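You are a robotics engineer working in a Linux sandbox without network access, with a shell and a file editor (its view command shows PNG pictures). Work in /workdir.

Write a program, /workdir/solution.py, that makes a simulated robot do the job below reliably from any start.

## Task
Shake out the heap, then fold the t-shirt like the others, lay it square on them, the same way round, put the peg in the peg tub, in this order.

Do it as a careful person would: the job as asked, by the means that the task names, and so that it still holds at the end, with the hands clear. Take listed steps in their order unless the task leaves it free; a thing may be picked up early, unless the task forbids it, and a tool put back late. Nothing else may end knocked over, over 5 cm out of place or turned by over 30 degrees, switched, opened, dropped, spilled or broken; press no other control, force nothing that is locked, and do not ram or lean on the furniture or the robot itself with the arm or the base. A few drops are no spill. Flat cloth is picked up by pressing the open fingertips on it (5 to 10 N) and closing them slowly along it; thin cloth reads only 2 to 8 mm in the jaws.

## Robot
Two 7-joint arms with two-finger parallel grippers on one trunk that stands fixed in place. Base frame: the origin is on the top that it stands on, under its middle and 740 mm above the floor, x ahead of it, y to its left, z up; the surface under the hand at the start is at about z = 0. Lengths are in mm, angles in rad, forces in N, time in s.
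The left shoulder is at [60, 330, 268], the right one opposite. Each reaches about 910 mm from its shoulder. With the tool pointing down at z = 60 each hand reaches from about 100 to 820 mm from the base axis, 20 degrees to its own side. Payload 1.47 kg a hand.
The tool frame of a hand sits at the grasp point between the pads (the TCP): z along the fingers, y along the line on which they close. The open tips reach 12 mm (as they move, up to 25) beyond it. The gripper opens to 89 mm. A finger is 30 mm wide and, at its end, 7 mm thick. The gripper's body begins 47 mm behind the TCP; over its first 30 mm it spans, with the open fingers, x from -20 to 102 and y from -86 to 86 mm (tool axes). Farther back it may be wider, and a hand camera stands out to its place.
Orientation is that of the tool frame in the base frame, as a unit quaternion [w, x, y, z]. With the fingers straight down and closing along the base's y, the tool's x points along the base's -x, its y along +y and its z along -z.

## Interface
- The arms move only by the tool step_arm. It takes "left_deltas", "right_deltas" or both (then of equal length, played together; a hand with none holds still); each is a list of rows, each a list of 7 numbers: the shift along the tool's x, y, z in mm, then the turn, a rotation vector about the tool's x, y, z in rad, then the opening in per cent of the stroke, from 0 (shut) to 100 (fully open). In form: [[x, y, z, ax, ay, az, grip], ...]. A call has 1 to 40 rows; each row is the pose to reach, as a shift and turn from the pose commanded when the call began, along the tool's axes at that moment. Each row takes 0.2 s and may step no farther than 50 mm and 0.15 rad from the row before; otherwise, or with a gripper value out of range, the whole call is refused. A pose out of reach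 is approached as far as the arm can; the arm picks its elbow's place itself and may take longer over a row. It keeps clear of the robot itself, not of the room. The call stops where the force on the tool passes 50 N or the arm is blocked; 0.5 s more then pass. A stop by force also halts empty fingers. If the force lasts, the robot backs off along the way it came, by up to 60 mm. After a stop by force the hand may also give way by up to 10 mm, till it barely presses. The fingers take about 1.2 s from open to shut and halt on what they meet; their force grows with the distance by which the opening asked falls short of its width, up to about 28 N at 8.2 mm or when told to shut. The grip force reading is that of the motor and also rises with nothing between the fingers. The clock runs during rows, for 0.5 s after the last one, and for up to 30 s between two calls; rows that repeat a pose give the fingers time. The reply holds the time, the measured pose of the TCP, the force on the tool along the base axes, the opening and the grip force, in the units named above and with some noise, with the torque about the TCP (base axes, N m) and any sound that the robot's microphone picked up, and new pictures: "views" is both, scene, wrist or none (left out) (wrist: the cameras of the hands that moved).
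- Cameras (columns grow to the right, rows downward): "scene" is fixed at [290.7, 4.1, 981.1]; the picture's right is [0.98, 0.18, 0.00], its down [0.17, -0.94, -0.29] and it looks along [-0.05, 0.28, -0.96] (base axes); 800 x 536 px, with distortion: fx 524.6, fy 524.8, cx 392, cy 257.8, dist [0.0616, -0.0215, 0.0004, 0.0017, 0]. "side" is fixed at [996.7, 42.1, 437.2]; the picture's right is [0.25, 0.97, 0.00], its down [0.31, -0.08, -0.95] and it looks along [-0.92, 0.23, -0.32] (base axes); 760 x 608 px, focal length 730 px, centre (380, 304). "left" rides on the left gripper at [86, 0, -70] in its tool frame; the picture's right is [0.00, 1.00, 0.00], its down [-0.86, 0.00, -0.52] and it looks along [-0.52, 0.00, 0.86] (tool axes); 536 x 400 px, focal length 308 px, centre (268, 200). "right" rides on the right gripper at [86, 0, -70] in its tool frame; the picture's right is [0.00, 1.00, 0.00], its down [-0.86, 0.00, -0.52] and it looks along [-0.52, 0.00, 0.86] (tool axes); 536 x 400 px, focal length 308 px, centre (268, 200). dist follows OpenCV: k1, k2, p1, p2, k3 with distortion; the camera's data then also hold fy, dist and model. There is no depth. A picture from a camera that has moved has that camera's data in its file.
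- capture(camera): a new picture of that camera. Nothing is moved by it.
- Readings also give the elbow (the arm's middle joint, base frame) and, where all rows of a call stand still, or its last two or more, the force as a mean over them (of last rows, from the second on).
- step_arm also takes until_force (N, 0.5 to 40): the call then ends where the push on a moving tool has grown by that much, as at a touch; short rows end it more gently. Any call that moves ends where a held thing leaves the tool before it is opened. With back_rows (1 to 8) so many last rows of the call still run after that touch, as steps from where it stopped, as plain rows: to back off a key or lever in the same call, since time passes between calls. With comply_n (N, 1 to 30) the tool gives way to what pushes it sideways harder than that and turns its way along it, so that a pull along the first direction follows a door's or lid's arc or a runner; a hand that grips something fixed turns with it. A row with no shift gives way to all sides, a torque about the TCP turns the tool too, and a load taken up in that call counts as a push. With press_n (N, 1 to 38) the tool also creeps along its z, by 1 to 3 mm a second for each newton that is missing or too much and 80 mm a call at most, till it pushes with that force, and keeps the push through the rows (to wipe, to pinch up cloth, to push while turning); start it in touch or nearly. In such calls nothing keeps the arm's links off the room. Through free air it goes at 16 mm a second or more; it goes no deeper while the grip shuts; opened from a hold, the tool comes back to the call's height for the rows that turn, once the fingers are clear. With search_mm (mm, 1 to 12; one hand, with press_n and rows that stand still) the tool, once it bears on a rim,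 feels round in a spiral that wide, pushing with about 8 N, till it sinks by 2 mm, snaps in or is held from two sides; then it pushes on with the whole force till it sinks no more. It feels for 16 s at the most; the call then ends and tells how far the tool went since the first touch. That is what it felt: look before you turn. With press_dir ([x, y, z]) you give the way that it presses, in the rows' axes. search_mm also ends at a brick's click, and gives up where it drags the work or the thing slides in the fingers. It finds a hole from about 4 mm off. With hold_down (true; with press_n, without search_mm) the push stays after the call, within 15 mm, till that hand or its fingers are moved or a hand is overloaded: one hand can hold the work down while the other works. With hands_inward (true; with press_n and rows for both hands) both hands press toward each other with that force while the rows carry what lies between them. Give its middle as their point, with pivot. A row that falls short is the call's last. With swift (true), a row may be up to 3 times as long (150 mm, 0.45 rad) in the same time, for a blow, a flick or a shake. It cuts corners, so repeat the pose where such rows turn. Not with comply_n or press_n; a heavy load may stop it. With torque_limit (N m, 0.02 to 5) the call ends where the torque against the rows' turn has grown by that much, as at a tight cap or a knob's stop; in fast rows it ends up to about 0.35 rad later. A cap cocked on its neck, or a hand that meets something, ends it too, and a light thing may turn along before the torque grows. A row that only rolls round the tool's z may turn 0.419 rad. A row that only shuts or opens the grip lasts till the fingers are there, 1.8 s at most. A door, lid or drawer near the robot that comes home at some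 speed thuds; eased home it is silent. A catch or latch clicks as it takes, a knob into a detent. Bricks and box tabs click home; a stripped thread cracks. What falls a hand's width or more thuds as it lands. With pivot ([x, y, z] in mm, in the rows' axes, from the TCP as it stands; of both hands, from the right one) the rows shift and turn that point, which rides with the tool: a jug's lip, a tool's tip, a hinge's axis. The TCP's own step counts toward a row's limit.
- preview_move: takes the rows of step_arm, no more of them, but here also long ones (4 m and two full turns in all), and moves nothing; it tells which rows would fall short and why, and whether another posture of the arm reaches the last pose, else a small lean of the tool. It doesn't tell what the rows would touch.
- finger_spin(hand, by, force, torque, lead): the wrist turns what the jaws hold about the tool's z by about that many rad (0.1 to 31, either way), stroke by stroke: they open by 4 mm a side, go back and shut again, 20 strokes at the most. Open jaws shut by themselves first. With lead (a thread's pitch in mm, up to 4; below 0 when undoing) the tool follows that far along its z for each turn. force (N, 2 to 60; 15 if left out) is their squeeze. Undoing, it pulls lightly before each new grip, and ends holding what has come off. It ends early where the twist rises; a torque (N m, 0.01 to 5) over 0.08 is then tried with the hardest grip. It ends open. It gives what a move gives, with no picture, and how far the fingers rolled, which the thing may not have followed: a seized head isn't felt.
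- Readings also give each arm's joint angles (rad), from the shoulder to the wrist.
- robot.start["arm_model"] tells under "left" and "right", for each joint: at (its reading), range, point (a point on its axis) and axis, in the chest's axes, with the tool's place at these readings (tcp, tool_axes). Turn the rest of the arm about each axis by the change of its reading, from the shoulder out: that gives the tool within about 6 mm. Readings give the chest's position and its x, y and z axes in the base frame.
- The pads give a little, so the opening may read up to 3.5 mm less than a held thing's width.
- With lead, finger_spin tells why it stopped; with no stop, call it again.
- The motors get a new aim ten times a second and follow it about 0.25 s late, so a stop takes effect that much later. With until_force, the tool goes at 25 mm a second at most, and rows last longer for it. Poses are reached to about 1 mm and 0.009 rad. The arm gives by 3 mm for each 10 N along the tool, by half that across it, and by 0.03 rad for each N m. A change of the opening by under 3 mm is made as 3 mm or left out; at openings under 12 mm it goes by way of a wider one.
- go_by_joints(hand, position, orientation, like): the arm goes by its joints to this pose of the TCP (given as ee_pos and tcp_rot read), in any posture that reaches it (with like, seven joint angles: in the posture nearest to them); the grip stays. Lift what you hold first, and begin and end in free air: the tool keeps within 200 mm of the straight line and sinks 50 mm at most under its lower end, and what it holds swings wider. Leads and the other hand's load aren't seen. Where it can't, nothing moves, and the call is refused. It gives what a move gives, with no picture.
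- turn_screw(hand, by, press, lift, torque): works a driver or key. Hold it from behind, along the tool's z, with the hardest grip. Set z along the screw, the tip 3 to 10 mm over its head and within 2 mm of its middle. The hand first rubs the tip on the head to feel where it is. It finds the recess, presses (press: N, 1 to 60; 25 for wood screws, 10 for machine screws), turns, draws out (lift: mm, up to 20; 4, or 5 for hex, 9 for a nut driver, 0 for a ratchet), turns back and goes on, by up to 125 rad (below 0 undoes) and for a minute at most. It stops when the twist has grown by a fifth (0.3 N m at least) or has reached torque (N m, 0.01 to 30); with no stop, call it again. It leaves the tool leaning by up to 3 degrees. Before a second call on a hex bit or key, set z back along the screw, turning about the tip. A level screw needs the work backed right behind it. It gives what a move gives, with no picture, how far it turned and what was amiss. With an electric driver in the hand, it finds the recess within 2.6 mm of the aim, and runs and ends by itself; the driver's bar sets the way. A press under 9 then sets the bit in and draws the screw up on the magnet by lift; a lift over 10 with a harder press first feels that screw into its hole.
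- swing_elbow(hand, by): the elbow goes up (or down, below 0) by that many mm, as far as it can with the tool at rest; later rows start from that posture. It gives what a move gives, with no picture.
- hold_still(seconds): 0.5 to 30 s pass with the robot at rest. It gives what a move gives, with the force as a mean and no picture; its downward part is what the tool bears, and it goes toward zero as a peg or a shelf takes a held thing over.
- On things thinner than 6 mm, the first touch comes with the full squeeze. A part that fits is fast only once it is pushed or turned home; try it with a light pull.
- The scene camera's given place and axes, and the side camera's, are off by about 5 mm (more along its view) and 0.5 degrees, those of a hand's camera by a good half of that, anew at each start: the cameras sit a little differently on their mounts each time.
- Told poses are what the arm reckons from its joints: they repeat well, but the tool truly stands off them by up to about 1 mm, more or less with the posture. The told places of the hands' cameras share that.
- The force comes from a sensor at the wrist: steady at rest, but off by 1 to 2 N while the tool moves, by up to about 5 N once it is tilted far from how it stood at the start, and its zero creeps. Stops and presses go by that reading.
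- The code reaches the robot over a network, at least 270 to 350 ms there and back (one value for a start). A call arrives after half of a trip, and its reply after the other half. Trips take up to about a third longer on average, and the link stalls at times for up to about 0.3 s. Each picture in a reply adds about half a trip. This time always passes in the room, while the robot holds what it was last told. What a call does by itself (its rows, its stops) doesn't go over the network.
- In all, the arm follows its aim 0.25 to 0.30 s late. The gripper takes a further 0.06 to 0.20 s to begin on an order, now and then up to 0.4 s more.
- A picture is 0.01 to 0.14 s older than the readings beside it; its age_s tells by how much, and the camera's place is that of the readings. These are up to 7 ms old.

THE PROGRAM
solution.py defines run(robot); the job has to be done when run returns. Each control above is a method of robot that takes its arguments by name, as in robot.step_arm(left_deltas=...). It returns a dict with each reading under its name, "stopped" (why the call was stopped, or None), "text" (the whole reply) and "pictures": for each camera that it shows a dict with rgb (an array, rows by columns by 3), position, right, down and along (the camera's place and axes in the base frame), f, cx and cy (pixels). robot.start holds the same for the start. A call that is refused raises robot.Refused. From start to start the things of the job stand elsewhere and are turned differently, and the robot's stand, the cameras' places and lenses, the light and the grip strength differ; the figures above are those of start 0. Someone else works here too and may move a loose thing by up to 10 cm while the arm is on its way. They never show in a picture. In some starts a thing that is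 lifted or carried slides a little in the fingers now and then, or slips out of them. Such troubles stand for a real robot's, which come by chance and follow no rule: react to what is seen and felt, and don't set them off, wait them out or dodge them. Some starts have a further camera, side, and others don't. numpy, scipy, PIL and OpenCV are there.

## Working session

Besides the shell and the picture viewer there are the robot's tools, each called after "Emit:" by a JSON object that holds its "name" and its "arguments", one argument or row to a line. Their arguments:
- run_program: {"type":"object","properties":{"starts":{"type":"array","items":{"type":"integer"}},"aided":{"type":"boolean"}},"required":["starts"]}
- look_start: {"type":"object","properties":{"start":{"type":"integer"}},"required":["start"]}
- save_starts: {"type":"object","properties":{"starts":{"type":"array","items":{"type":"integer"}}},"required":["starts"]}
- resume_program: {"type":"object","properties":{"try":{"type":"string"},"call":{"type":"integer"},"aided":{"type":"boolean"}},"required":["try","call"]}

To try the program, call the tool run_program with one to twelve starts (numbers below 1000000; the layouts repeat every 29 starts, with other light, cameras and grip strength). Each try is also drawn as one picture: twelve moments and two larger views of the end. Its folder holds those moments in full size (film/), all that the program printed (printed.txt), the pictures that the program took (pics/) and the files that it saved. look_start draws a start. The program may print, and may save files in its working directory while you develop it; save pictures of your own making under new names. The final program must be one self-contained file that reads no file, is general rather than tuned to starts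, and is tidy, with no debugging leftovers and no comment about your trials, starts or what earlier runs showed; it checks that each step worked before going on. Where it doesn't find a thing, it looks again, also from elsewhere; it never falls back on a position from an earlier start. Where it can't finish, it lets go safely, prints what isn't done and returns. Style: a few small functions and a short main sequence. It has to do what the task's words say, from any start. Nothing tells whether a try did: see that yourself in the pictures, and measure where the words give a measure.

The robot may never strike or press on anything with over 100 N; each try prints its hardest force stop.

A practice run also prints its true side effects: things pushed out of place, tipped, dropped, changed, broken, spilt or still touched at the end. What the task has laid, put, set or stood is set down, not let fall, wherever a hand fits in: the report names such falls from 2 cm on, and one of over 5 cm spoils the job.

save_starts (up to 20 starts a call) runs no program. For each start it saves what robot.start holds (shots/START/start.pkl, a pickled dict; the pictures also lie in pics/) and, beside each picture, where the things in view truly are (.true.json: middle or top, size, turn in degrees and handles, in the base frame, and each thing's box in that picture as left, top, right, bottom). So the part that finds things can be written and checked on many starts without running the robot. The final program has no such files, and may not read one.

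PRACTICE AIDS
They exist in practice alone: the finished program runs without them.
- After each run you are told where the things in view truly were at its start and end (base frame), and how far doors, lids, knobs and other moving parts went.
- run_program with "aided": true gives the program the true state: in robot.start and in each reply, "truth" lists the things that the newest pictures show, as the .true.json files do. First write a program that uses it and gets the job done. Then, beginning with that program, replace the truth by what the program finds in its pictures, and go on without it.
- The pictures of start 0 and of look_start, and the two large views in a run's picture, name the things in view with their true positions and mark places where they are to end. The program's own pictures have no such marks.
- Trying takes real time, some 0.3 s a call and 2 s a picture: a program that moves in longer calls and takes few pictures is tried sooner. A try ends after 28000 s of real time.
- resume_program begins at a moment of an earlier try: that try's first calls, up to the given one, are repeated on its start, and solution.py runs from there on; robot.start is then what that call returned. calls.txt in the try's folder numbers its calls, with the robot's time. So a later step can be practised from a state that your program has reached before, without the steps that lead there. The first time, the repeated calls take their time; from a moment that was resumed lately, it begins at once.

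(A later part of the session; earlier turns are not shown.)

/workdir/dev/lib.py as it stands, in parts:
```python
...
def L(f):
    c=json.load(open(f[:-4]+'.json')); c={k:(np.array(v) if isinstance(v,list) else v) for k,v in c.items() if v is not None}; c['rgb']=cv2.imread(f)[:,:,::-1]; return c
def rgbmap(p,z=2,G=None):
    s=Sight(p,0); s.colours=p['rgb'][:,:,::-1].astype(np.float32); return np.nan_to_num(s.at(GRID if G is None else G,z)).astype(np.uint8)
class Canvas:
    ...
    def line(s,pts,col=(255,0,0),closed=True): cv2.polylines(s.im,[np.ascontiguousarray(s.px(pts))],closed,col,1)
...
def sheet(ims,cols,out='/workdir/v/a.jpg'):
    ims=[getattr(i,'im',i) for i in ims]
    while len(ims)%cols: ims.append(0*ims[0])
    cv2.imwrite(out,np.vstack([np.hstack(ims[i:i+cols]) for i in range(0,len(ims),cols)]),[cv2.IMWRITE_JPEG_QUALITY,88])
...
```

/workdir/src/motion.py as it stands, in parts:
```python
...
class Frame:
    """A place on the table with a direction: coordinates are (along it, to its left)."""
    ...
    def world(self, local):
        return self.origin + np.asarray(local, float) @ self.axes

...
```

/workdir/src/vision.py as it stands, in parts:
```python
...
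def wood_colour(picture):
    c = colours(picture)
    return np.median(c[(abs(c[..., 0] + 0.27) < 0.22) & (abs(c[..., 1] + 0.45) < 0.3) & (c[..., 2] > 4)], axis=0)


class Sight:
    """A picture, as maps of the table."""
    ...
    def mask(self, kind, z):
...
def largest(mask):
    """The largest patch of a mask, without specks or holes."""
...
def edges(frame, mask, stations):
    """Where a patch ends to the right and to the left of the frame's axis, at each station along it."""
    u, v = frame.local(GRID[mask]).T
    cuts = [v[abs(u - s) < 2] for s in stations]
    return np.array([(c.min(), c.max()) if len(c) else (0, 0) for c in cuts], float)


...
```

```bash
cd /workdir && cat src/job.py && cat dev/dbg.py && cat build.sh && ls runs dev
```

```text
# ---------------------------------------------------------------- the table

#          height of its outline, least area, camera height for a good look
THINGS = {"shirt": (3, 9000, 540), "pile": (38, 17000, 360), "tub": (48, 7500, 360), "peg": (10, 550, 360)}


class Table:
    """Where the things were last seen and where there is room."""

    def __init__(self, arms):
        self.arms, self.wood, self.seen, self.top = arms, {}, {}, None

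    def sight(self, camera):
        picture = self.arms.robot.capture(camera=camera)["pictures"][camera]
        if camera not in self.wood:
            self.wood[camera] = wood_colour(picture)
        return Sight(picture, self.wood[camera])

    def survey(self, x=370):
        """Looks over the whole table with both hands' cameras and the fixed one."""
        def view(hand, y):
            return {hand: [view_pose(np.array([x, SIDE[hand] * y]), 520, SIDE[hand] * np.pi / 2)]}
        self.arms.move({**view("left", 430), **view("right", 430)}, rest=2)
        sights = [self.sight(camera) for camera in ("scene", *HANDS)]
        for hand in HANDS:
            self.arms.park(OTHER[hand])
            self.arms.move(view(hand, 150), rest=2)
            sights.append(self.sight(hand))
        self.top = ndimage.binary_opening(np.any([s.mask("table", 0) for s in sights], axis=0), iterations=4)
        for kind, (z, least, _) in THINGS.items():
            mask = max((largest(s.mask(kind, z)) for s in sights), key=area)
            if area(mask) > least / 2:
                self.seen[kind] = mask

    def look(self, xy, height, offset=(0.0, 0.0)):
        """A picture from above xy; slanted only where no arm gets there."""
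        def cost(way):
            camera = way[0][:2] + rotation(way[0]).apply(CAMERA - [0, 0, TIP])[:2]
            wrist = way[0][:2] + WRIST * way[0][4:6]
            return 0.3 * norm(camera - xy - offset) + max(190 - wrist[0], 0) + max(abs(wrist[1]) - 450, 0)
        hand, way = self.arms.choose([[view_pose(xy, height, a, offset - slant * height * unit(a))]
                                      for a in np.arange(-10, 11) * np.pi / 8 for slant in (0, 0.2, 0.4)], cost)
        self.arms.move({hand: way}, rest=2)
        return self.sight(hand)

    def find(self, kind, z=None, height=None):
        """A picture with the thing in its middle, and the thing's patch on the table."""
        z, least, height = z or THINGS[kind][0], THINGS[kind][1], height or THINGS[kind][2]
        for attempt in range(5):
            if kind not in self.seen:
                self.survey(370 + 30 * attempt)
                continue
            aim = middle(self.seen.pop(kind))
            sight = self.look(aim, height)
            mask = largest(sight.mask(kind, z))
            if area(mask) > least / 3:
                self.seen[kind] = mask
                if area(mask) > least and norm(middle(mask) - aim) < 35:
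                    return sight, mask
        raise Trouble(f"the {kind} was not found")

    def room(self):
        """A map of the distance to the table's edge or to anything on it but the shirt; below zero in them."""
        free = self.top.copy()
        for kind in self.seen.keys() - {"shirt"}:
            free &= ndimage.distance_transform_edt(~self.seen[kind]) * CELL > 25
        return CELL * (ndimage.distance_transform_edt(free) - ndimage.distance_transform_edt(~free))

    def place_for(self, shape, direction):
        """Where to end a lay, as a frame along the drag, so that the half outline given lies clear and in reach."""
        half = np.concatenate([np.linspace(a, b, 5) for a, b in zip(shape, shape[1:])])
        covered = np.concatenate([half * [1, k] for k in np.linspace(-1, 1, 7)])
        ends = np.moveaxis(np.mgrid[160:700:8, -160:280:8], 0, -1).reshape(-1, 1, 2)
        room, options = self.room(), []
        for turn in np.linspace(-0.45, 0.45, 7):
            frame = Frame((0, 0), direction + turn)
            clear = np.minimum(room[cells(ends + frame.world(covered))], 20)
            cost = 12 * abs(turn) - clear.min(axis=1) - 4 * clear.mean(axis=1) + 0.03 * abs(ends[:, 0, 1])
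            for hand in HANDS:
                side = SIDE[hand] * np.cos(direction) * BODY_WIDTH / 2
                places = ends + frame.world([(0, side), (half[:, 0].min(), side)])
                far = norm(places - SHOULDER[hand])
                cost += (0.0008 * np.maximum(280 - far, 0) ** 2 + 0.15 * np.maximum(far - 560, 0)
                         + 0.5 * np.maximum(150 - places[..., 0], 0)).sum(axis=1)
            options.append((cost.min(), Frame(ends[cost.argmin(), 0], frame.angle)))
        return min(options, key=lambda option: option[0])[1]


# ---------------------------------------------------------------- shaking out

# Half outlines of the laid shirt, from where the hands end: held by its hem, and by other corners
BY_HEM = np.array([(18, 0), (18, 126), (-165, 126), (-168, 165), (-232, 192), (-270, 105), (-310, 45), (-310, 0)])
BY_TIPS = np.array([(5, 0), (5, 190), (-45, 170), (-50, 130), (-255, 135), (-255, 0)])


def both(frame, along, z, span, lean=0.0):
    """Both hands side by side across the frame's axis, with their cameras outward."""
    across = wrap(frame.angle, np.pi) + np.pi / 2
    return {h: pose(frame.world((along, 0)) + SIDE[h] * span / 2 * unit(across), z,
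                    across - np.pi * (h == "right"), 0, (lean, 0)) for h in HANDS}


def in_turn(*steps):
    return {h: [step[h] for step in steps] for h in steps[0]}


def pinch_poses(points):
    """A pinch for each hand at two points, closing across the line between them."""
    right, left = sorted(points, key=lambda xy: xy[1])
    across = angle_of(left - right)
    return {"left": pose(left, 0, across, 40), "right": pose(right, 0, across - np.pi, 40)}


def spread(arms, table, points, shape, direction):
    """Lifts the shirt at two points, pulls it taut, shakes it and drags it flat; gives the places of letting go."""
    end, length = table.place_for(shape, direction), 22 - shape[:, 0].min()
    poses = pinch_poses(points)
    arms.go({h: [changed(p, (0, 0, 170))] for h, p in poses.items()})
    if not arms.pinch(poses):
        raise Trouble("a corner was not caught")
    aloft, high, span = end.moved((-0.45 * length, 0)), length + 100, norm(points[0] - points[1]) - 10
    lifted = {h: changed(p, (0, 0, 110), 0) for h, p in poses.items()}
    arms.go(in_turn(lifted, both(aloft, 0, high, span)), rest=1)
    arms.move(in_turn(both(aloft, 0, high, SLEEVE_SPAN)), step=4, until_force=1.6)
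    span = norm(arms.now("left")[:2] - arms.now("right")[:2]) - 6
    if not arms.holding(*HANDS):
        raise Trouble("the shirt slipped out of a hand")
    arms.go(in_turn(both(aloft, 0, high, span - 15)))
    beats = [(30, 60), (30, 60), (-30, -50), (-30, -50)] * 2 + [(0, 0)] * 3
    arms.play(in_turn(*[{h: changed(arms.now(h), (dx, 0, dz)) for h in HANDS} for dx, dz in beats]), swift=True)
    lean = 0.4 * max(np.cos(end.angle), 0)
    last = both(end, 0, 15, min(span, SLEEVE_SPAN - 55))
    arms.go(in_turn(both(aloft, 0, high, span)), rest=2)
    arms.go(in_turn(both(end, 20 - length, length + 40, span, lean), both(end, -length, length, span, lean),
                    both(end, -70, 85, span), last), step=35)
    arms.release(*HANDS, sweep=(*35 * end.axes[0], -7) if shape is BY_HEM else (0, 0, 0))
    return np.array([p[:2] for p in last.values()])


def choose_tips(table, mask, used):
    """Two corners to lift a crumpled shirt by, other than those just let go."""
    centre = middle(mask)
    height = max(400, 1.6 * np.ptp(GRID[mask], axis=0).max())
    masks = [largest(table.look(centre, min(height, 540), 130 * unit(a)).mask("shirt", 3)) for a in np.arange(4) * np.pi / 2]
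    masks = [m for m in masks if area(m) > 0.6 * area(mask)]
    for pair in tip_pairs(masks if len(masks) > 2 else [mask] * 2):
        if norm(pair[0] - pair[1]) > 165 and not (norm(pair[:, None] - used).min(axis=1) < 60).all():
            return [inside_corner(mask, tip, 17) for tip in pair]
    raise Trouble("no corners to take the shirt by")


def is_flat(body, mask):
    u, v = body.local(GRID[mask]).T
    width = np.diff(edges(body, mask, np.arange(30, 160, 20))).min()
    return width > BODY_WIDTH - 15 and u.max() > BODY_LENGTH - 18 and min(v.max(), -v.min()) > SLEEVE_SPAN / 2 - 30


def front_is_up(sight, body, mask):
    """Of a shirt with its top turned over, the flap shows the other side; with no flap to see, it is a guess."""
    length = body.local(GRID[mask])[:, 0].max()
    if length > BODY_LENGTH - 25:
        return neckline(sight, body.moved((length, 0)).turned(np.pi), 4) > 0.55
    return not any(neckline(sight, body.moved((u, 0)), 8) > 0.8 for u in np.arange(60, length - 80, 25))


def shake_out(arms, table):
    """Ends with the shirt flat on its front; gives the frame of its body."""
    used = np.zeros((1, 2))
    for _ in range(9):
        sight, mask = table.find("shirt")
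        hem = find_hem(mask)
        try:
            if hem is None:
                used = spread(arms, table, choose_tips(table, mask, used), BY_TIPS, 0.0)
                continue
            edge = Frame(hem.mean(axis=0), angle_of(hem[1] - hem[0]) + np.pi / 2)
            body = body_frame(mask, edge)
            front = front_is_up(sight, body, mask)
            if is_flat(body, mask) and not front:
                return body, mask
            points = hem + edge.turned(0).world([(10, -5), (10, 5)]) - edge.origin
            used = spread(arms, table, points, BY_HEM, 0.0 if front == (np.cos(edge.angle) > 0) else np.pi)
        except Trouble as trouble:
            print("again:", trouble)
            let_go(arms, table)
    raise Trouble("the shirt would not lie flat")


def let_go(arms, table):
    """Sets down whatever the hands hold, where the shirt last lay, and takes them away."""
    holding = [h for h in HANDS if arms.holding(h)]
    arms.release(*[h for h in HANDS if h not in holding]) if len(holding) < 2 else None
    if holding and max(arms.now(h)[2] for h in holding) > 40:
        end = table.place_for(BY_TIPS, 0.0)
        span = norm(arms.now("left")[:2] - arms.now("right")[:2]) if len(holding) > 1 else 150
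        ways = in_turn(both(end, -200, 330, span), both(end, -40, 25, span))
        arms.move({h: ways[h] for h in holding})
    if holding:
        arms.release(*holding)


# ---------------------------------------------------------------- folding

def headings(closing):
    """All the headings at which the fingers close along that direction."""
    return wrap(closing, np.pi) + np.pi * np.arange(-1.5, 2)


def arc(hand, start, end, other, height, low):
    """The poses that take pinched cloth over from start to end, with the camera away from the other hand."""
    way, plane = Frame(start, angle_of(end - start)), angle_of(start - SHOULDER[hand])
    heading = plane + wrap(way.angle - np.sign(way.local(other)[1]) * np.pi / 2 - plane)
    return [pose(start + (end - start) * s, height * np.sin(np.pi * k) + low * s, heading, 0, 0.5 * k * way.axes[0])
            for k in np.linspace(0, 1, 13) for s in [(1 - np.cos(np.pi * k)) / 2]]


def fold(arms, starts, ends, heights, low, opening):
    """Pinches the cloth at two places and takes both over an arc."""
    options = [{h: arc(h, starts[i], ends[i], starts[1 - i], heights[i], low) for h, i in zip(HANDS, order)}
               for order in ((0, 1), (1, 0))]
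    options.sort(key=lambda arcs: sum(strain(h, way[k]) + 0.1 * norm(way[k][:2] - SHOULDER[h]) for h, way in arcs.items() for k in (0, -1)))
    arms.park(*HANDS)
    for arcs in options:
        arms.can_reach({h: [changed(way[0], (0, 0, 130)), *way[::3]] for h, way in arcs.items()})
    arcs = options[0]
    for _ in range(3):
        if arms.pinch({h: changed(way[0], grip=opening) for h, way in arcs.items()}):
            arms.move({h: way[1:] for h, way in arcs.items()})
            break
        arms.release(*HANDS, opening=opening)
    arms.release(*HANDS, sweep=(*25 * unit(angle_of(ends[0] - starts[0])), 0))


def fold_shirt(arms, table, body, mask, width):
    """Folds both sides in and the hem up to the collar; gives the packet's frame, pointing to its fold."""
    for side in (1, -1):
        u, v = body.local(GRID[mask]).T * [[1], [side]]
        cuff = v > v.max() - 50
        starts = np.array([(u[cuff].mean(), v[cuff].mean()), (20, v[abs(u - 20) < 8].max() - 10)])
        ends = starts * [1, -1] + [0, width + 10]
        fold(arms, body.world(starts * [1, side]), body.world(ends * [1, side]), (60, 24), 10, 36)
        sight, mask = table.find("shirt", z=8)
    body = body_frame(mask, body)
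    length = body.local(GRID[mask])[:, 0].max()
    v = edges(body, mask, [20])[0] + [20, -20]
    fold(arms, body.world([(16, v[0]), (16, v[1])]), body.world([(length - 31, v[0]), (length - 31, v[1])]), (130, 130), 20, 45)
    sight, mask = table.find("shirt", z=25, height=400)
    frame, size = rectangle(mask)
    turns = int(np.round(wrap(body.angle + np.pi - frame.angle) / (np.pi / 2)))
    return frame.turned(turns * np.pi / 2), np.roll(size, turns)


def stack(arms, packet, length, pile):
    """Lifts the packet by its fold and lays it on the pile, turned over so that its collar is on top."""
    def way(heading, turn):
        lift = [pose(packet.world((length / 2 - back, 0)), z, heading, 0) for back, z in ((10, 0), (30, 85), (120, 245))]
        return lift + [pose(pile.world((s, 0)), z, heading + turn, 0, lean * pile.axes[0]) for s, z, lean in (
            (-100, 245, 0), (-100, 210, 0), (-70, 175, 0.15), (-35, 140, 0.3), (0, 110, 0.45), (35, 81, 0.6),
            (70, 55, 0.75), (82, 46, 0.8))]
    turn = wrap(pile.angle + np.pi - packet.angle)
    hand, way = arms.choose([way(h, t) for h in headings(packet.angle) for t in (turn, turn - 2 * np.pi * np.sign(turn))])
    if not arms.pinch({hand: changed(way[0], grip=55)}, thickness=4):
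        raise Trouble("the folded shirt was not caught")
    arms.go({hand: way[1:4]}, step=30, rest=3)
    arms.go({hand: way[4:]}, step=20)
    arms.release(hand)


# ---------------------------------------------------------------- the peg

def put_peg(arms, table):
    tub, _ = rectangle(table.find("tub")[1])
    points = GRID[table.find("peg")[1]]
    centre = points.mean(axis=0)
    across = angle_of(np.linalg.svd(points - centre, full_matrices=False)[2][1])
    hand, (grasp, lower) = arms.choose([[pose(centre, 2, h, 55), pose(tub.origin, 6, h + wrap(tub.angle - h, np.pi / 2), 0)]
                                        for h in headings(across)])
    arms.go({hand: [changed(grasp, (0, 0, 120)), changed(grasp, (0, 0, 30))]})
    arms.move({hand: [grasp]}, step=8, until_force=8)
    arms.move({hand: [changed(arms.now(hand), grip=0)]}, rest=2)
    arms.go({hand: [changed(grasp, (0, 0, 66), 0), changed(lower, (0, 0, 62))]}, step=30)
    arms.move({hand: [lower]}, step=8, until_force=4)
    arms.release(hand, opening=38)
    table.find("tub")


def run(robot):
    arms = Arms(robot)
    table = Table(arms)
    table.survey()
    body, mask = shake_out(arms, table)
    packet, size = fold_shirt(arms, table, body, mask, 163)
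    pile, pile_size, _ = folded_shirt(*table.find("pile"), 40)
    stack(arms, packet, size[0], pile)
    table.look(pile.origin, 400)
    put_peg(arms, table)
    arms.park(*HANDS)


import time as _time
_LOG = []
def _log(*a):
    with open("log.txt", "a") as f: print(*a, file=f)
class Spy:
    def __init__(self, robot):
        self._r, self.start, self.Refused, self.t0, self.n = robot, robot.start, robot.Refused, _time.time(), 0
    def __getattr__(self, name):
        f = getattr(self._r, name)
        def call(*a, **k):
            try:
                r = f(*a, **k)
            except self.Refused as e:
                _log("REFUSED", name, e); raise
            if name == "preview_move":
                _log("PREVIEW", r["text"][:400].replace("\n", " | ")); return r
            self.n += 1
            if name == "capture":
                _log(self.n, "capture", k); return r
            extra = [l[:200] for l in r.get("text", "").split("\n") if not l.startswith(("t:", "left_", "right_", "chest", "left joints", "right joints"))]
            s = [t for t in r.get("truth", None) or [] if "yellow" in t["name"]]
            s = f"{np.array(s[0]['own_corners']).astype(int).tolist()} open {s[0]['lies_open']} top {s[0]['top_z']}" if s else ""
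            hands = [h for h in HANDS if h + "_deltas" in k] or HANDS
            _log(self.n, name[:4], r.get("t"), *[f"{h[0]}{np.round(r[h+'_ee_pos']).astype(int).tolist()} F{r[h+'_force']} w{r[h+'_width']} e{np.round(r[h+'_elbow']).astype(int).tolist()}" for h in hands if h + "_ee_pos" in r], extra or "", s)
            return r
        return call
def _show(v):
    if isinstance(v, Frame): return f"F({v.origin[0]:.0f},{v.origin[1]:.0f},{np.degrees(v.angle):.0f})"
    if isinstance(v, np.ndarray): return f"mask{area(v):.0f}" if v.ndim == 2 and v.shape[0] > 100 else str(np.round(v, 1).tolist())[:120]
    if isinstance(v, (tuple, list)): return "(" + ",".join(map(_show, v[:6])) + ")"
    if isinstance(v, (float, np.floating)): return f"{v:.2f}"
    return "" if isinstance(v, (Arms, Table, Sight)) else str(v)[:60]
def _traced(f):
    def g(*a, **k):
        _log(">>", f.__name__, _show(a))
        try: r = f(*a, **k)
        except Trouble as e:
            _log("!!", f.__name__, e); raise
        _log("<<", f.__name__, _show(r)); return r
    return g
def _told(f):
    def g(*a, **k):
        r = f(*a, **k); _log("==", f.__name__, _show(r)); return r
    return g
for _n in "spread choose_tips fold fold_shirt stack put_peg let_go shake_out haul nudge tuck smooth".split():
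    if _n in globals(): globals()[_n] = _traced(globals()[_n])
for _n in "find_hem is_flat front_is_up folded_shirt rectangle body_frame".split():
    if _n in globals(): globals()[_n] = _told(globals()[_n])
Table.place_for = _told(Table.place_for)
_run = run
def run(robot):
    spy = Spy(robot)
    try: _run(spy)
    except Exception:
        import traceback; _log(traceback.format_exc()); print("CRASH", traceback.format_exc()[-300:])
    try: spy.capture(camera="side")
    except Exception: pass
#!/bin/sh
cd /workdir
if [ "$1" = final ]; then cat src/motion.py src/vision.py src/job.py > solution.py
else cat src/motion.py src/vision.py src/job.py $1 dev/dbg.py > solution.py; fi
python3 -c "import solution" && wc -l solution.py
dev:
base.py
c1.py
col.py
dbg.py
duo.py
e1.py
e2.py
e3.py
e4.py
e5.py
e6.py
e7.py
geo.py
lib.py
mont.py
orth.py
ov.py
ov2.py
pk.py
show.py
t1.py
t2.py
t3.py
t4.py
t5.py
t6.py

runs:
003_start0
004_start0
004_start12
004_start13
004_start6
005_start6
006_start6
007_start6
008_start6
009_start6
010_start6
011_start6
012_start0
012_start12
012_start13
012_start15
012_start19
012_start2
012_start23
012_start26
012_start4
012_start5
012_start6
012_start8
013_start1
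013_start11
013_start12
013_start15
013_start16
013_start23
013_start4
013_start6
014_start0
014_start15
014_start4
014_start6
015_start0
015_start12
015_start15
015_start23
015_start4
015_start6
```

```bash
cd /workdir && cat dev/show.py dev/lib.py && ls runs/015_start6 runs/015_start6/pics | head -80 && cat runs/015_start6/log.txt | cut -c1-260 | tail -70
```

```text
# show.py run_start... : montage of the wrist pictures (without survey / offset views), one row per try
exec(open('/workdir/dev/lib.py').read())
N=int(os.environ.get('N',9)); H=int(os.environ.get('H',210)); rows=[]
for r in sys.argv[1:]:
    d=f'/workdir/runs/{r}/'; lines=open(d+'log.txt').read().split('\n'); keep=[]; skip=False; n=0
    fs=[f for f in sorted(glob.glob(d+'pics/*.png')) if not os.path.basename(f).startswith('000')]
    caps=[]
    for l in lines:
        if l.startswith('>> choose_tips'): skip=True
        if l.startswith(('<< choose_tips','!! choose_tips')): skip=False
        if ' capture ' in l: caps.append((l.split()[0],skip))
    fs=[(f,c[0]) for f,c in list(zip(fs,caps))[5:] if not c[1] and 'side' not in f]
    ims=[]
    for f,n in fs:
        p=L(f)
        if 'position' not in p: continue
        o,a=p['position'],p['along']; c=o[:2]; half=.42*o[2]
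        C=Canvas(p,c,half,2*half/H-1e-6,10); C.text(f"{r.split('start')[1]}:{os.path.basename(f)[:5]} c{n}"); ims.append(C.im[:H,:H])
    a,b=map(lambda v:int(v) if v else None,os.environ.get('R',':').split(':')); ims=ims[a:b]
    while len(ims)%N: ims.append(0*ims[0])
    rows+=ims
sheet(rows,N)
import pickle,glob,json,sys,re,os
for f in ('motion','vision','job'): exec(open(f'/workdir/src/{f}.py').read())
def P(f): return pickle.load(open(f,'rb'))
def L(f):
    c=json.load(open(f[:-4]+'.json')); c={k:(np.array(v) if isinstance(v,list) else v) for k,v in c.items() if v is not None}; c['rgb']=cv2.imread(f)[:,:,::-1]; return c
def rgbmap(p,z=2,G=None):
    s=Sight(p,0); s.colours=p['rgb'][:,:,::-1].astype(np.float32); return np.nan_to_num(s.at(GRID if G is None else G,z)).astype(np.uint8)
class Canvas:
    def __init__(s,p,c,half,res=.8,z=2):
        s.c,s.half,s.res=np.array(c,float),half,res; n=int(2*half/res)
        G=s.c+half-res*np.moveaxis(np.mgrid[:n,:n],0,-1); s.im=rgbmap(p,z,G).copy()
    def px(s,xy): return np.round((s.c+s.half-np.asarray(xy))/s.res).astype(np.int32)[...,::-1]
    def line(s,pts,col=(255,0,0),closed=True): cv2.polylines(s.im,[np.ascontiguousarray(s.px(pts))],closed,col,1)
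    def dot(s,xy,col=(0,0,255),t='',r=3): q=tuple(int(v) for v in s.px(xy)); cv2.circle(s.im,q,r,col,-1); cv2.putText(s.im,t,(q[0]+4,q[1]),0,.42,col,1)
    def text(s,t,row=0): cv2.putText(s.im,t,(3,14+15*row),0,.45,(0,0,255),1)
def sheet(ims,cols,out='/workdir/v/a.jpg'):
    ims=[getattr(i,'im',i) for i in ims]
    while len(ims)%cols: ims.append(0*ims[0])
    cv2.imwrite(out,np.vstack([np.hstack(ims[i:i+cols]) for i in range(0,len(ims),cols)]),[cv2.IMWRITE_JPEG_QUALITY,88])
def truth0(s):
    T={}
    for cam in ('scene','side','left','right'):
        for t in [v for v in json.load(open(f'/workdir/shots/{s%29}/pics/000_{cam}.true.json')).values() if isinstance(v,list)][0]:
            if 'centre' in t: T[t['name']]=t
    return T
runs/015_start6:
calls.txt
film
film.png
log.txt
pics
printed.txt
solution.py

runs/015_start6/pics:
000_left.json
000_left.png
000_right.json
000_right.png
000_scene.json
000_scene.png
000_side.json
000_side.png
003_scene.json
003_scene.png
004_left.json
004_left.png
005_right.json
005_right.png
009_left.json
009_left.png
013_right.json
013_right.png
017_left.json
017_left.png
020_left.json
020_left.png
022_left.json
022_left.png
025_left.json
025_left.png
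027_left.json
027_left.png
046_left.json
046_left.png
048_left.json
048_left.png
067_left.json
067_left.png
069_left.json
069_left.png
083_right.json
083_right.png
085_right.json
085_right.png
100_left.json
100_left.png
102_left.json
102_left.png
114_left.json
114_left.png
116_left.json
116_left.png
120_right.json
120_right.png
129_right.json
129_right.png
132_left.json
132_left.png
135_left.json
135_left.png
144_left.json
144_left.png
146_side.json
146_side.png
<< fold None
58 step 170.7 l[412, 380, 315] F[0.2, -0.3, 0.2] w88.7 e[-14, 352, 555]  [[207, -26, 2], [210, 129, 18], [433, 132, 13], [437, -19, 1]] open 0.65 top 32.0
59 step 173.6 r[320, 106, 446] F[0.2, 0.2, 0.3] w88.7 e[71, -266, 559]  [[207, -26, 2], [210, 129, 18], [433, 132, 13], [437, -19, 1]] open 0.65 top 32.0
60 capture {'camera': 'right'}
61 step 175.8 r[318, 53, 446] F[0.2, 0.2, 0.4] w88.7 e[113, -336, 561]  [[207, -26, 2], [210, 129, 18], [433, 132, 13], [437, -19, 1]] open 0.65 top 32.0
62 capture {'camera': 'right'}
>> fold (,[[385.3, -26.4], [228.3, -12.7]],[[387.6, 63.8], [230.2, 58.3]],(60,24),10,36)
63 step 180.0 r[410, -381, 315] F[0.0, -0.2, -0.2] w88.7 e[41, -561, 455]  [[207, -26, 2], [210, 129, 18], [433, 132, 13], [437, -19, 1]] open 0.65 top 32.0
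PREVIEW right hand would fall short: row 1, 2, 3, 4, 5, 6 (row 1: joint 3, 7 at its end (1 is at the shoulder); short by 195.0 mm and 0.698 rad; another posture of the arm reaches the last pose)
PREVIEW left hand would fall short: row 1, 2, 3, 4, 5, 6 (row 1: the arm would meet the robot's body; short by 58.0 mm and 0.192 rad; another posture of the arm reaches the last pose)
64 step 190.6 l[385, -26, 54] F[0.3, -0.1, 0.4] w31.6 e[219, 285, 515] r[229, -13, 54] F[-0.1, 0.2, 0.1] w32.0 e[344, -419, 259]  [[207, -26, 2], [210, 129, 18], [433, 132, 13], [437, -19, 1]] open 0.65 top 32.0
65 step 192.0 l[386, -26, 31] F[0.1, -0.3, 0.7] w31.6 e[232, 280, 506] r[228, -12, 31] F[-0.1, 0.1, 0.0] w32.0 e[343, -422, 253]  [[207, -26, 2], [210, 129, 18], [433, 132, 13], [437, -19, 1]] open 0.65 top 32.0
66 step 200.1 l[387, -27, 27] F[-0.5, 1.6, 6.9] w3.2 e[234, 278, 504] r[229, -11, 27] F[-0.5, -0.1, 8.3] w2.7 e[343, -423, 255]  [[206, -12, 5], [210, 122, 18], [434, 133, 14], [435, -27, 1]] open 0.64 top 31.0
67 step 204.0 l[387, 77, 29] F[-0.2, -0.5, 4.0] w2.7 e[230, 454, 478] r[230, 69, 28] F[0.0, 1.4, 1.5] w2.7 e[333, -215, 295]  [[207, 58, 10], [210, 121, 18], [436, 135, 15], [382, 15, 4]] open 0.5 top 33.0
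68 step 207.7 l[388, 126, 152] F[-0.1, -0.4, 0.2] w26.9 e[124, 540, 469] r[231, 118, 152] F[0.1, 1.7, 1.0] w26.9 e[298, -169, 347]  [[211, 95, 22], [210, 142, 18], [439, 159, 15], [377, 42, 1]] open 0.5 top 38.0
<< fold None
69 step 216.0 r[410, -380, 316] F[0.0, 0.1, 0.0] w88.7 e[55, -574, 438]  [[211, 95, 22], [210, 142, 18], [439, 159, 15], [377, 42, 1]] open 0.5 top 38.0
70 step 218.9 l[319, 51, 446] F[0.2, -0.1, 0.0] w88.7 e[82, 424, 550]  [[211, 95, 22], [210, 142, 18], [439, 159, 15], [377, 42, 1]] open 0.5 top 38.0
71 capture {'camera': 'left'}
72 step 221.2 l[318, 100, 446] F[0.0, -0.5, 0.4] w88.7 e[80, 465, 532]  [[211, 95, 22], [210, 142, 18], [439, 159, 15], [377, 42, 1]] open 0.5 top 38.0
73 capture {'camera': 'left'}
== body_frame F(204,113,0)
>> fold (,[[220.0, 68.0], [220.0, 158.5]],[[519.5, 68.2], [519.5, 158.7]],(130,130),20,45)
74 step 225.4 l[410, 380, 317] F[-0.1, 0.0, 0.4] w88.7 e[2, 494, 510]  [[211, 95, 22], [210, 142, 18], [439, 159, 15], [377, 42, 1]] open 0.5 top 38.0
PREVIEW every row is in reach
PREVIEW left hand would fall short: row 1, 4, 5, 6 (row 1: the arm would meet the other arm; short by 103.0 mm and 0.803 rad; another posture of the arm reaches the last pose) | right hand would fall short: row 1 (row 1: the arm would meet the other arm; short
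75 step 230.5 l[221, 160, 32] F[-0.3, 0.0, 1.6] w39.6 e[60, 408, 555] r[221, 65, 30] F[-0.1, -0.3, 0.0] w39.6 e[37, -204, 537]  [[210, 97, 19], [215, 148, 19], [439, 159, 15], [377, 41, 1]] open 0.5 top 38.0
76 step 240.0 l[223, 158, 30] F[0.1, 0.3, 6.7] w6.5 e[63, 405, 556] r[222, 67, 29] F[0.5, -0.3, 6.5] w5.3 e[36, -200, 535]  [[209, 93, 20], [222, 144, 27], [426, 163, 15], [371, 36, 1]] open 0.48 top 37.0
77 step 243.6 l[531, 161, 39] F[-0.1, 0.2, 1.5] w5.3 e[260, 171, 421] r[528, 64, 39] F[-0.5, -0.2, -0.3] w4.8 e[245, -122, 373]  [[512, 94, 36], [529, 146, 37], [428, 164, 11], [394, 36, 33]] open 0.25 top 44.0
78 step 247.3 l[580, 165, 163] F[-0.1, 0.1, 0.9] w26.0 e[284, 207, 420] r[570, 56, 166] F[-0.6, -0.5, -0.3] w26.9 e[246, -148, 414]  [[557, 98, 3], [554, 145, 2], [427, 164, 11], [391, 36, 31]] open 0.28 top 43.0
<< fold None
79 step 250.6 r[412, -380, 315] F[0.0, 0.0, 0.2] w88.7 e[10, -503, 505]  [[557, 98, 3], [554, 145, 2], [427, 164, 11], [391, 36, 31]] open 0.28 top 43.0
80 step 253.2 l[376, 41, 306] F[0.2, 0.3, 0.8] w88.7 e[88, 273, 559]  [[557, 98, 3], [554, 145, 2], [427, 164, 11], [391, 36, 31]] open 0.28 top 43.0
81 capture {'camera': 'left'}
82 step 255.8 l[467, 44, 306] F[-0.1, 0.2, 0.6] w88.7 e[106, 188, 526]  [[557, 98, 3], [554, 145, 2], [427, 164, 11], [391, 36, 31]] open 0.28 top 43.0
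83 capture {'camera': 'left'}
== rectangle (F(468,105,3),[167.5, 157.7])
<< fold_shirt (F(468,105,183),[167.5, 157.7])
84 step 259.8 l[411, 379, 317] F[0.0, -0.3, 0.8] w88.7 e[35, 551, 466]  [[557, 98, 3], [554, 145, 2], [427, 164, 11], [391, 36, 31]] open 0.28 top 43.0
85 step 262.5 r[348, -110, 266] F[0.0, 1.1, 0.7] w88.7 e[79, -357, 564]  [[557, 98, 3], [554, 145, 2], [427, 164, 11], [391, 36, 31]] open 0.28 top 43.0
86 capture {'camera': 'right'}
== rectangle (F(337,-170,-35),[158.4, 148.3])
== folded_shirt (F(337,-170,-35),[158.4, 148.3],0.99)
>> stack (,F(468,105,183),167.51,F(337,-170,-35))
87 step 270.1 r[394, 101, 36] F[0.0, 0.3, 1.8] w49.1 e[125, -139, 487]  [[557, 98, 2], [554, 146, 2], [427, 164, 12], [395, 42, 35]] open 0.27 top 45.0
88 step 275.4 r[396, 103, 35] F[1.1, 1.1, 7.8] w10.9 e[124, -137, 486]  [[542, 85, 2], [543, 137, 2], [420, 164, 12], [386, 46, 37]] open 0.25 top 46.0
89 step 281.2 r[255, -114, 266] F[0.0, 0.2, -0.4] w9.5 e[44, -482, 523]  [[241, -161, 101], [310, -103, 62], [262, -71, 40], [213, -157, 267]] open 0.14 top 273.0
90 step 285.8 r[418, -226, 65] F[-2.9, 0.1, 4.4] w10.0 e[232, -489, 452]  [[266, -187, 52], [322, -91, 43], [256, -94, 14], [387, -272, 75]] open 0.32 top 78.0
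91 step 290.3 r[447, -248, 178] F[-0.7, -1.1, -1.1] w26.9 e[206, -473, 484]  [[264, -187, 49], [322, -91, 42], [257, -92, 11], [386, -282, 57]] open 0.32 top 82.0
<< stack None
92 step 293.4 r[360, -224, 306] F[-0.4, -0.8, -0.9] w88.7 e[38, -533, 485]  [[264, -187, 49], [322, -91, 42], [257, -92, 11], [386, -282, 57]] open 0.32 top 82.0
93 capture {'camera': 'right'}
>> put_peg (,)
94 step 300.3 r[410, -380, 315] F[0.1, 0.2, -0.1] w88.7 e[-15, -418, 543]  [[264, -187, 49], [322, -91, 42], [257, -92, 11], [386, -282, 57]] open 0.32 top 82.0
95 step 303.9 l[328, 418, 266] F[0.4, 0.0, 0.9] w88.7 e[-14, 501, 500]  [[264, -187, 49], [322, -91, 42], [257, -92, 11], [386, -282, 57]] open 0.32 top 82.0
96 capture {'camera': 'left'}
== rectangle (F(287,461,-23),[108.5, 109.0])
97 step 306.9 l[529, 373, 266] F[0.2, 0.1, 0.8] w88.7 e[173, 410, 532]  [[264, -187, 49], [322, -91, 42], [257, -92, 11], [386, -282, 57]] open 0.32 top 82.0
98 capture {'camera': 'left'}
99 step 310.1 l[484, 417, 57] F[0.0, -0.2, 0.9] w48.8 e[146, 426, 537]  [[264, -187, 49], [322, -91, 42], [257, -92, 11], [386, -282, 57]] open 0.32 top 82.0
100 step 312.1 l[483, 418, 28] F[0.3, -0.4, 1.4] w48.8 e[166, 427, 529]  [[264, -187, 49], [322, -91, 42], [257, -92, 11], [386, -282, 57]] open 0.32 top 82.0
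101 step 314.2 l[483, 418, 28] F[0.8, -0.1, 2.3] w17.2 e[165, 427, 529]  [[264, -187, 49], [322, -91, 42], [257, -92, 11], [386, -282, 57]] open 0.32 top 82.0
102 step 317.2 l[288, 460, 92] F[0.3, -0.2, 0.8] w17.2 e[16, 218, 540]  [[264, -187, 49], [322, -91, 42], [257, -92, 11], [386, -282, 57]] open 0.32 top 82.0
103 step 320.9 l[287, 460, 32] F[0.0, -0.4, 1.7] w17.2 e[67, 283, 562] ["stopped in row 8 (left hand): the force on the tool changed by as much as was asked; the commanded pose now lies on the row's line, as far along as the tool got"] [[264, -187, 49], [322, 
104 step 324.2 l[286, 461, 162] F[0.2, -0.3, 0.9] w34.0 e[-14, 182, 516]  [[264, -187, 49], [322, -91, 42], [257, -92, 11], [386, -282, 57]] open 0.32 top 82.0
105 step 326.2 l[341, 437, 266] F[0.2, -0.1, 0.7] w88.4 e[38, 211, 540]  [[264, -187, 49], [322, -91, 42], [257, -92, 11], [386, -282, 57]] open 0.32 top 82.0
106 capture {'camera': 'left'}
<< put_peg None
107 step 329.6 l[410, 380, 315] F[0.1, -0.2, 0.7] w88.4 e[4, 248, 549]  [[264, -187, 49], [322, -91, 42], [257, -92, 11], [386, -282, 57]] open 0.32 top 82.0
108 capture {'camera': 'side'}
```

View /workdir/start0/pics/000_scene.png

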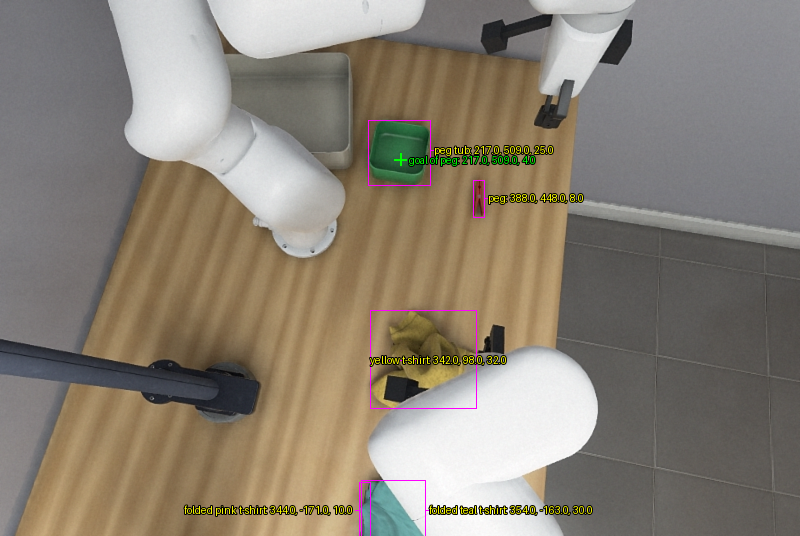

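```bash
cd /workdir && R=-12: N=6 H=260 python3 dev/show.py 015_start6 015_start0 && ls runs/015_start6/film
```

```text
00_0s.png
01_14s.png
02_32s.png
03_56s.png
04_79s.png
05_104s.png
06_133s.png
07_171s.png
08_204s.png
09_244s.png
10_290s.png
11_330s.png
```

View /workdir/v/a.jpg

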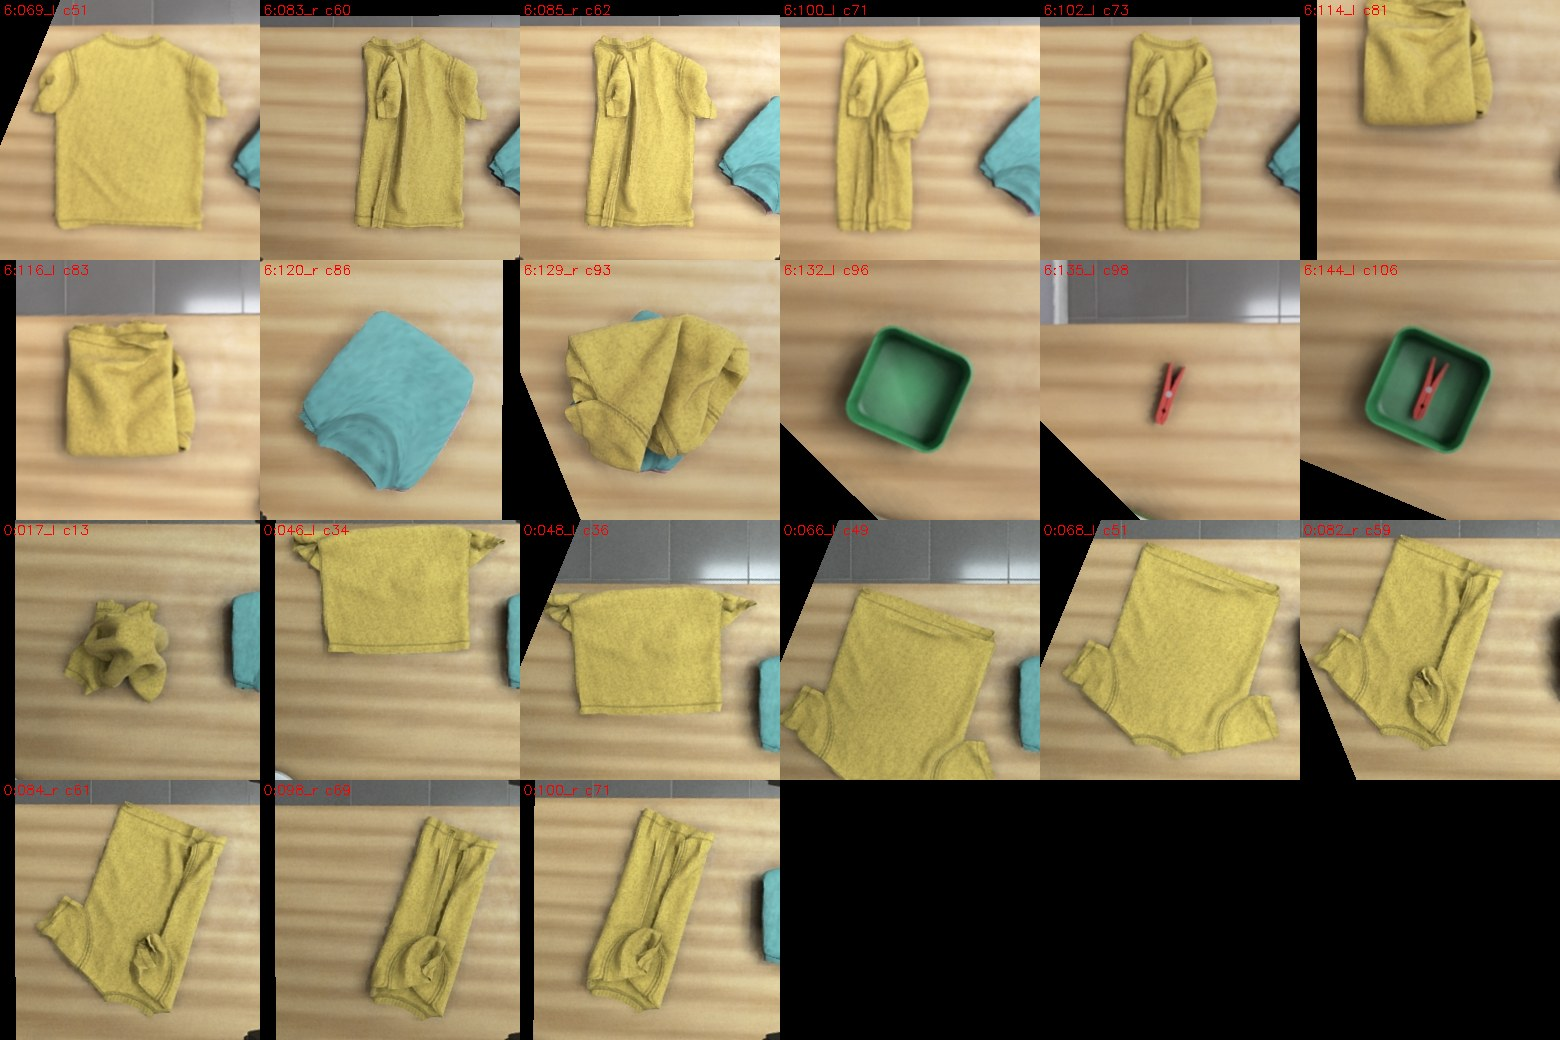

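```bash
cd /workdir && cat > dev/t7.py <<'E'
exec(open('/workdir/dev/lib.py').read())
ims=[]
for r in sys.argv[1:]:
    d=f'/workdir/runs/{r}/'; lines=open(d+'log.txt').read().split('\n')
    fs=[f for f in sorted(glob.glob(d+'pics/*.png')) if not os.path.basename(f).startswith('000')]
    k=-1; marks=[]; body=None
    for l in lines:
        if ' capture ' in l: k+=1
        if l.startswith('<< shake_out'):
            x,y,a=map(float,re.search(r'F\((.*?)\)',l).group(1).split(',')); body=Frame((x,y),np.radians(a)); marks.append(k)
        if l.startswith('>> fold ') and body and k not in marks: marks.append(k)
    wood={c:wood_colour(L([f for f in fs if c in f][0])) for c in ('left','right')}
    for k in marks:
        p=L(fs[k]); s=Sight(p,wood['left' if 'left' in fs[k] else 'right']); m=largest(s.mask('shirt',8))
        st=np.array([12,50,100,150,200,250,290]); e=edges(body,m,st)
        print(r,k,'R',e[:,0].round().astype(int),'L',e[:,1].round().astype(int))
        G=body.world(np.moveaxis(np.mgrid[370:-30:-1,200:-200:-1],0,-1)); im=rgbmap(p,8,G).copy()
        for v in (-81,0,81): cv2.line(im,(200+v,0),(200+v,400),(255,0,0),1)
        cv2.putText(im,r[4:],(3,14),0,.5,(0,0,255)); ims.append(im)
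sheet(ims,4)
E
python3 dev/t7.py 015_start0 015_start4 015_start6 015_start12 015_start15 015_start23
```

```text
015_start0 13 R [-126 -128 -128 -128 -166 -184 -149] L [121 128 127 128 172 203 146]
015_start0 15 R [-143 -144 -144 -146 -190 -213 -144] L [51 48 51 51 53 56 55]
015_start0 17 R [-58 -58 -58 -57 -58 -61 -60] L [73 72 74 75 78 79 80]
015_start4 13 R [-128 -127 -128 -127 -161 -176 -139] L [124 126 124 124 162 187 140]
015_start4 15 R [-135 -138 -141 -143 -186 -206 -136] L [66 68 64 61 57 59 54]
015_start4 17 R [-48 -51 -54 -56 -59 -62 -61] L [94 93 88 85 81 82 77]
015_start6 13 R [-129 -127 -131 -131 -170 -152 -136] L [127 126 129 130 168 160 138]
015_start6 15 R [-132 -129 -131 -133 -170 -149 -130] L [57 54 49 44 39 40 44]
015_start6 17 R [-62 -63 -60 -58 -86 -85 -78] L [69 71 72 73 69 67 62]
015_start12 14 R [-130 -129 -129 -130 -170 -159 -145] L [127 126 128 128 151 154 138]
015_start15 14 R [-129 -129 -131 -131 -147 -167 -148] L [128 130 130 130 148 158 142]
015_start23 18 R [-124 -127 -127 -127 -171 -197 -133] L [126 128 128 129 160 157 116]
```

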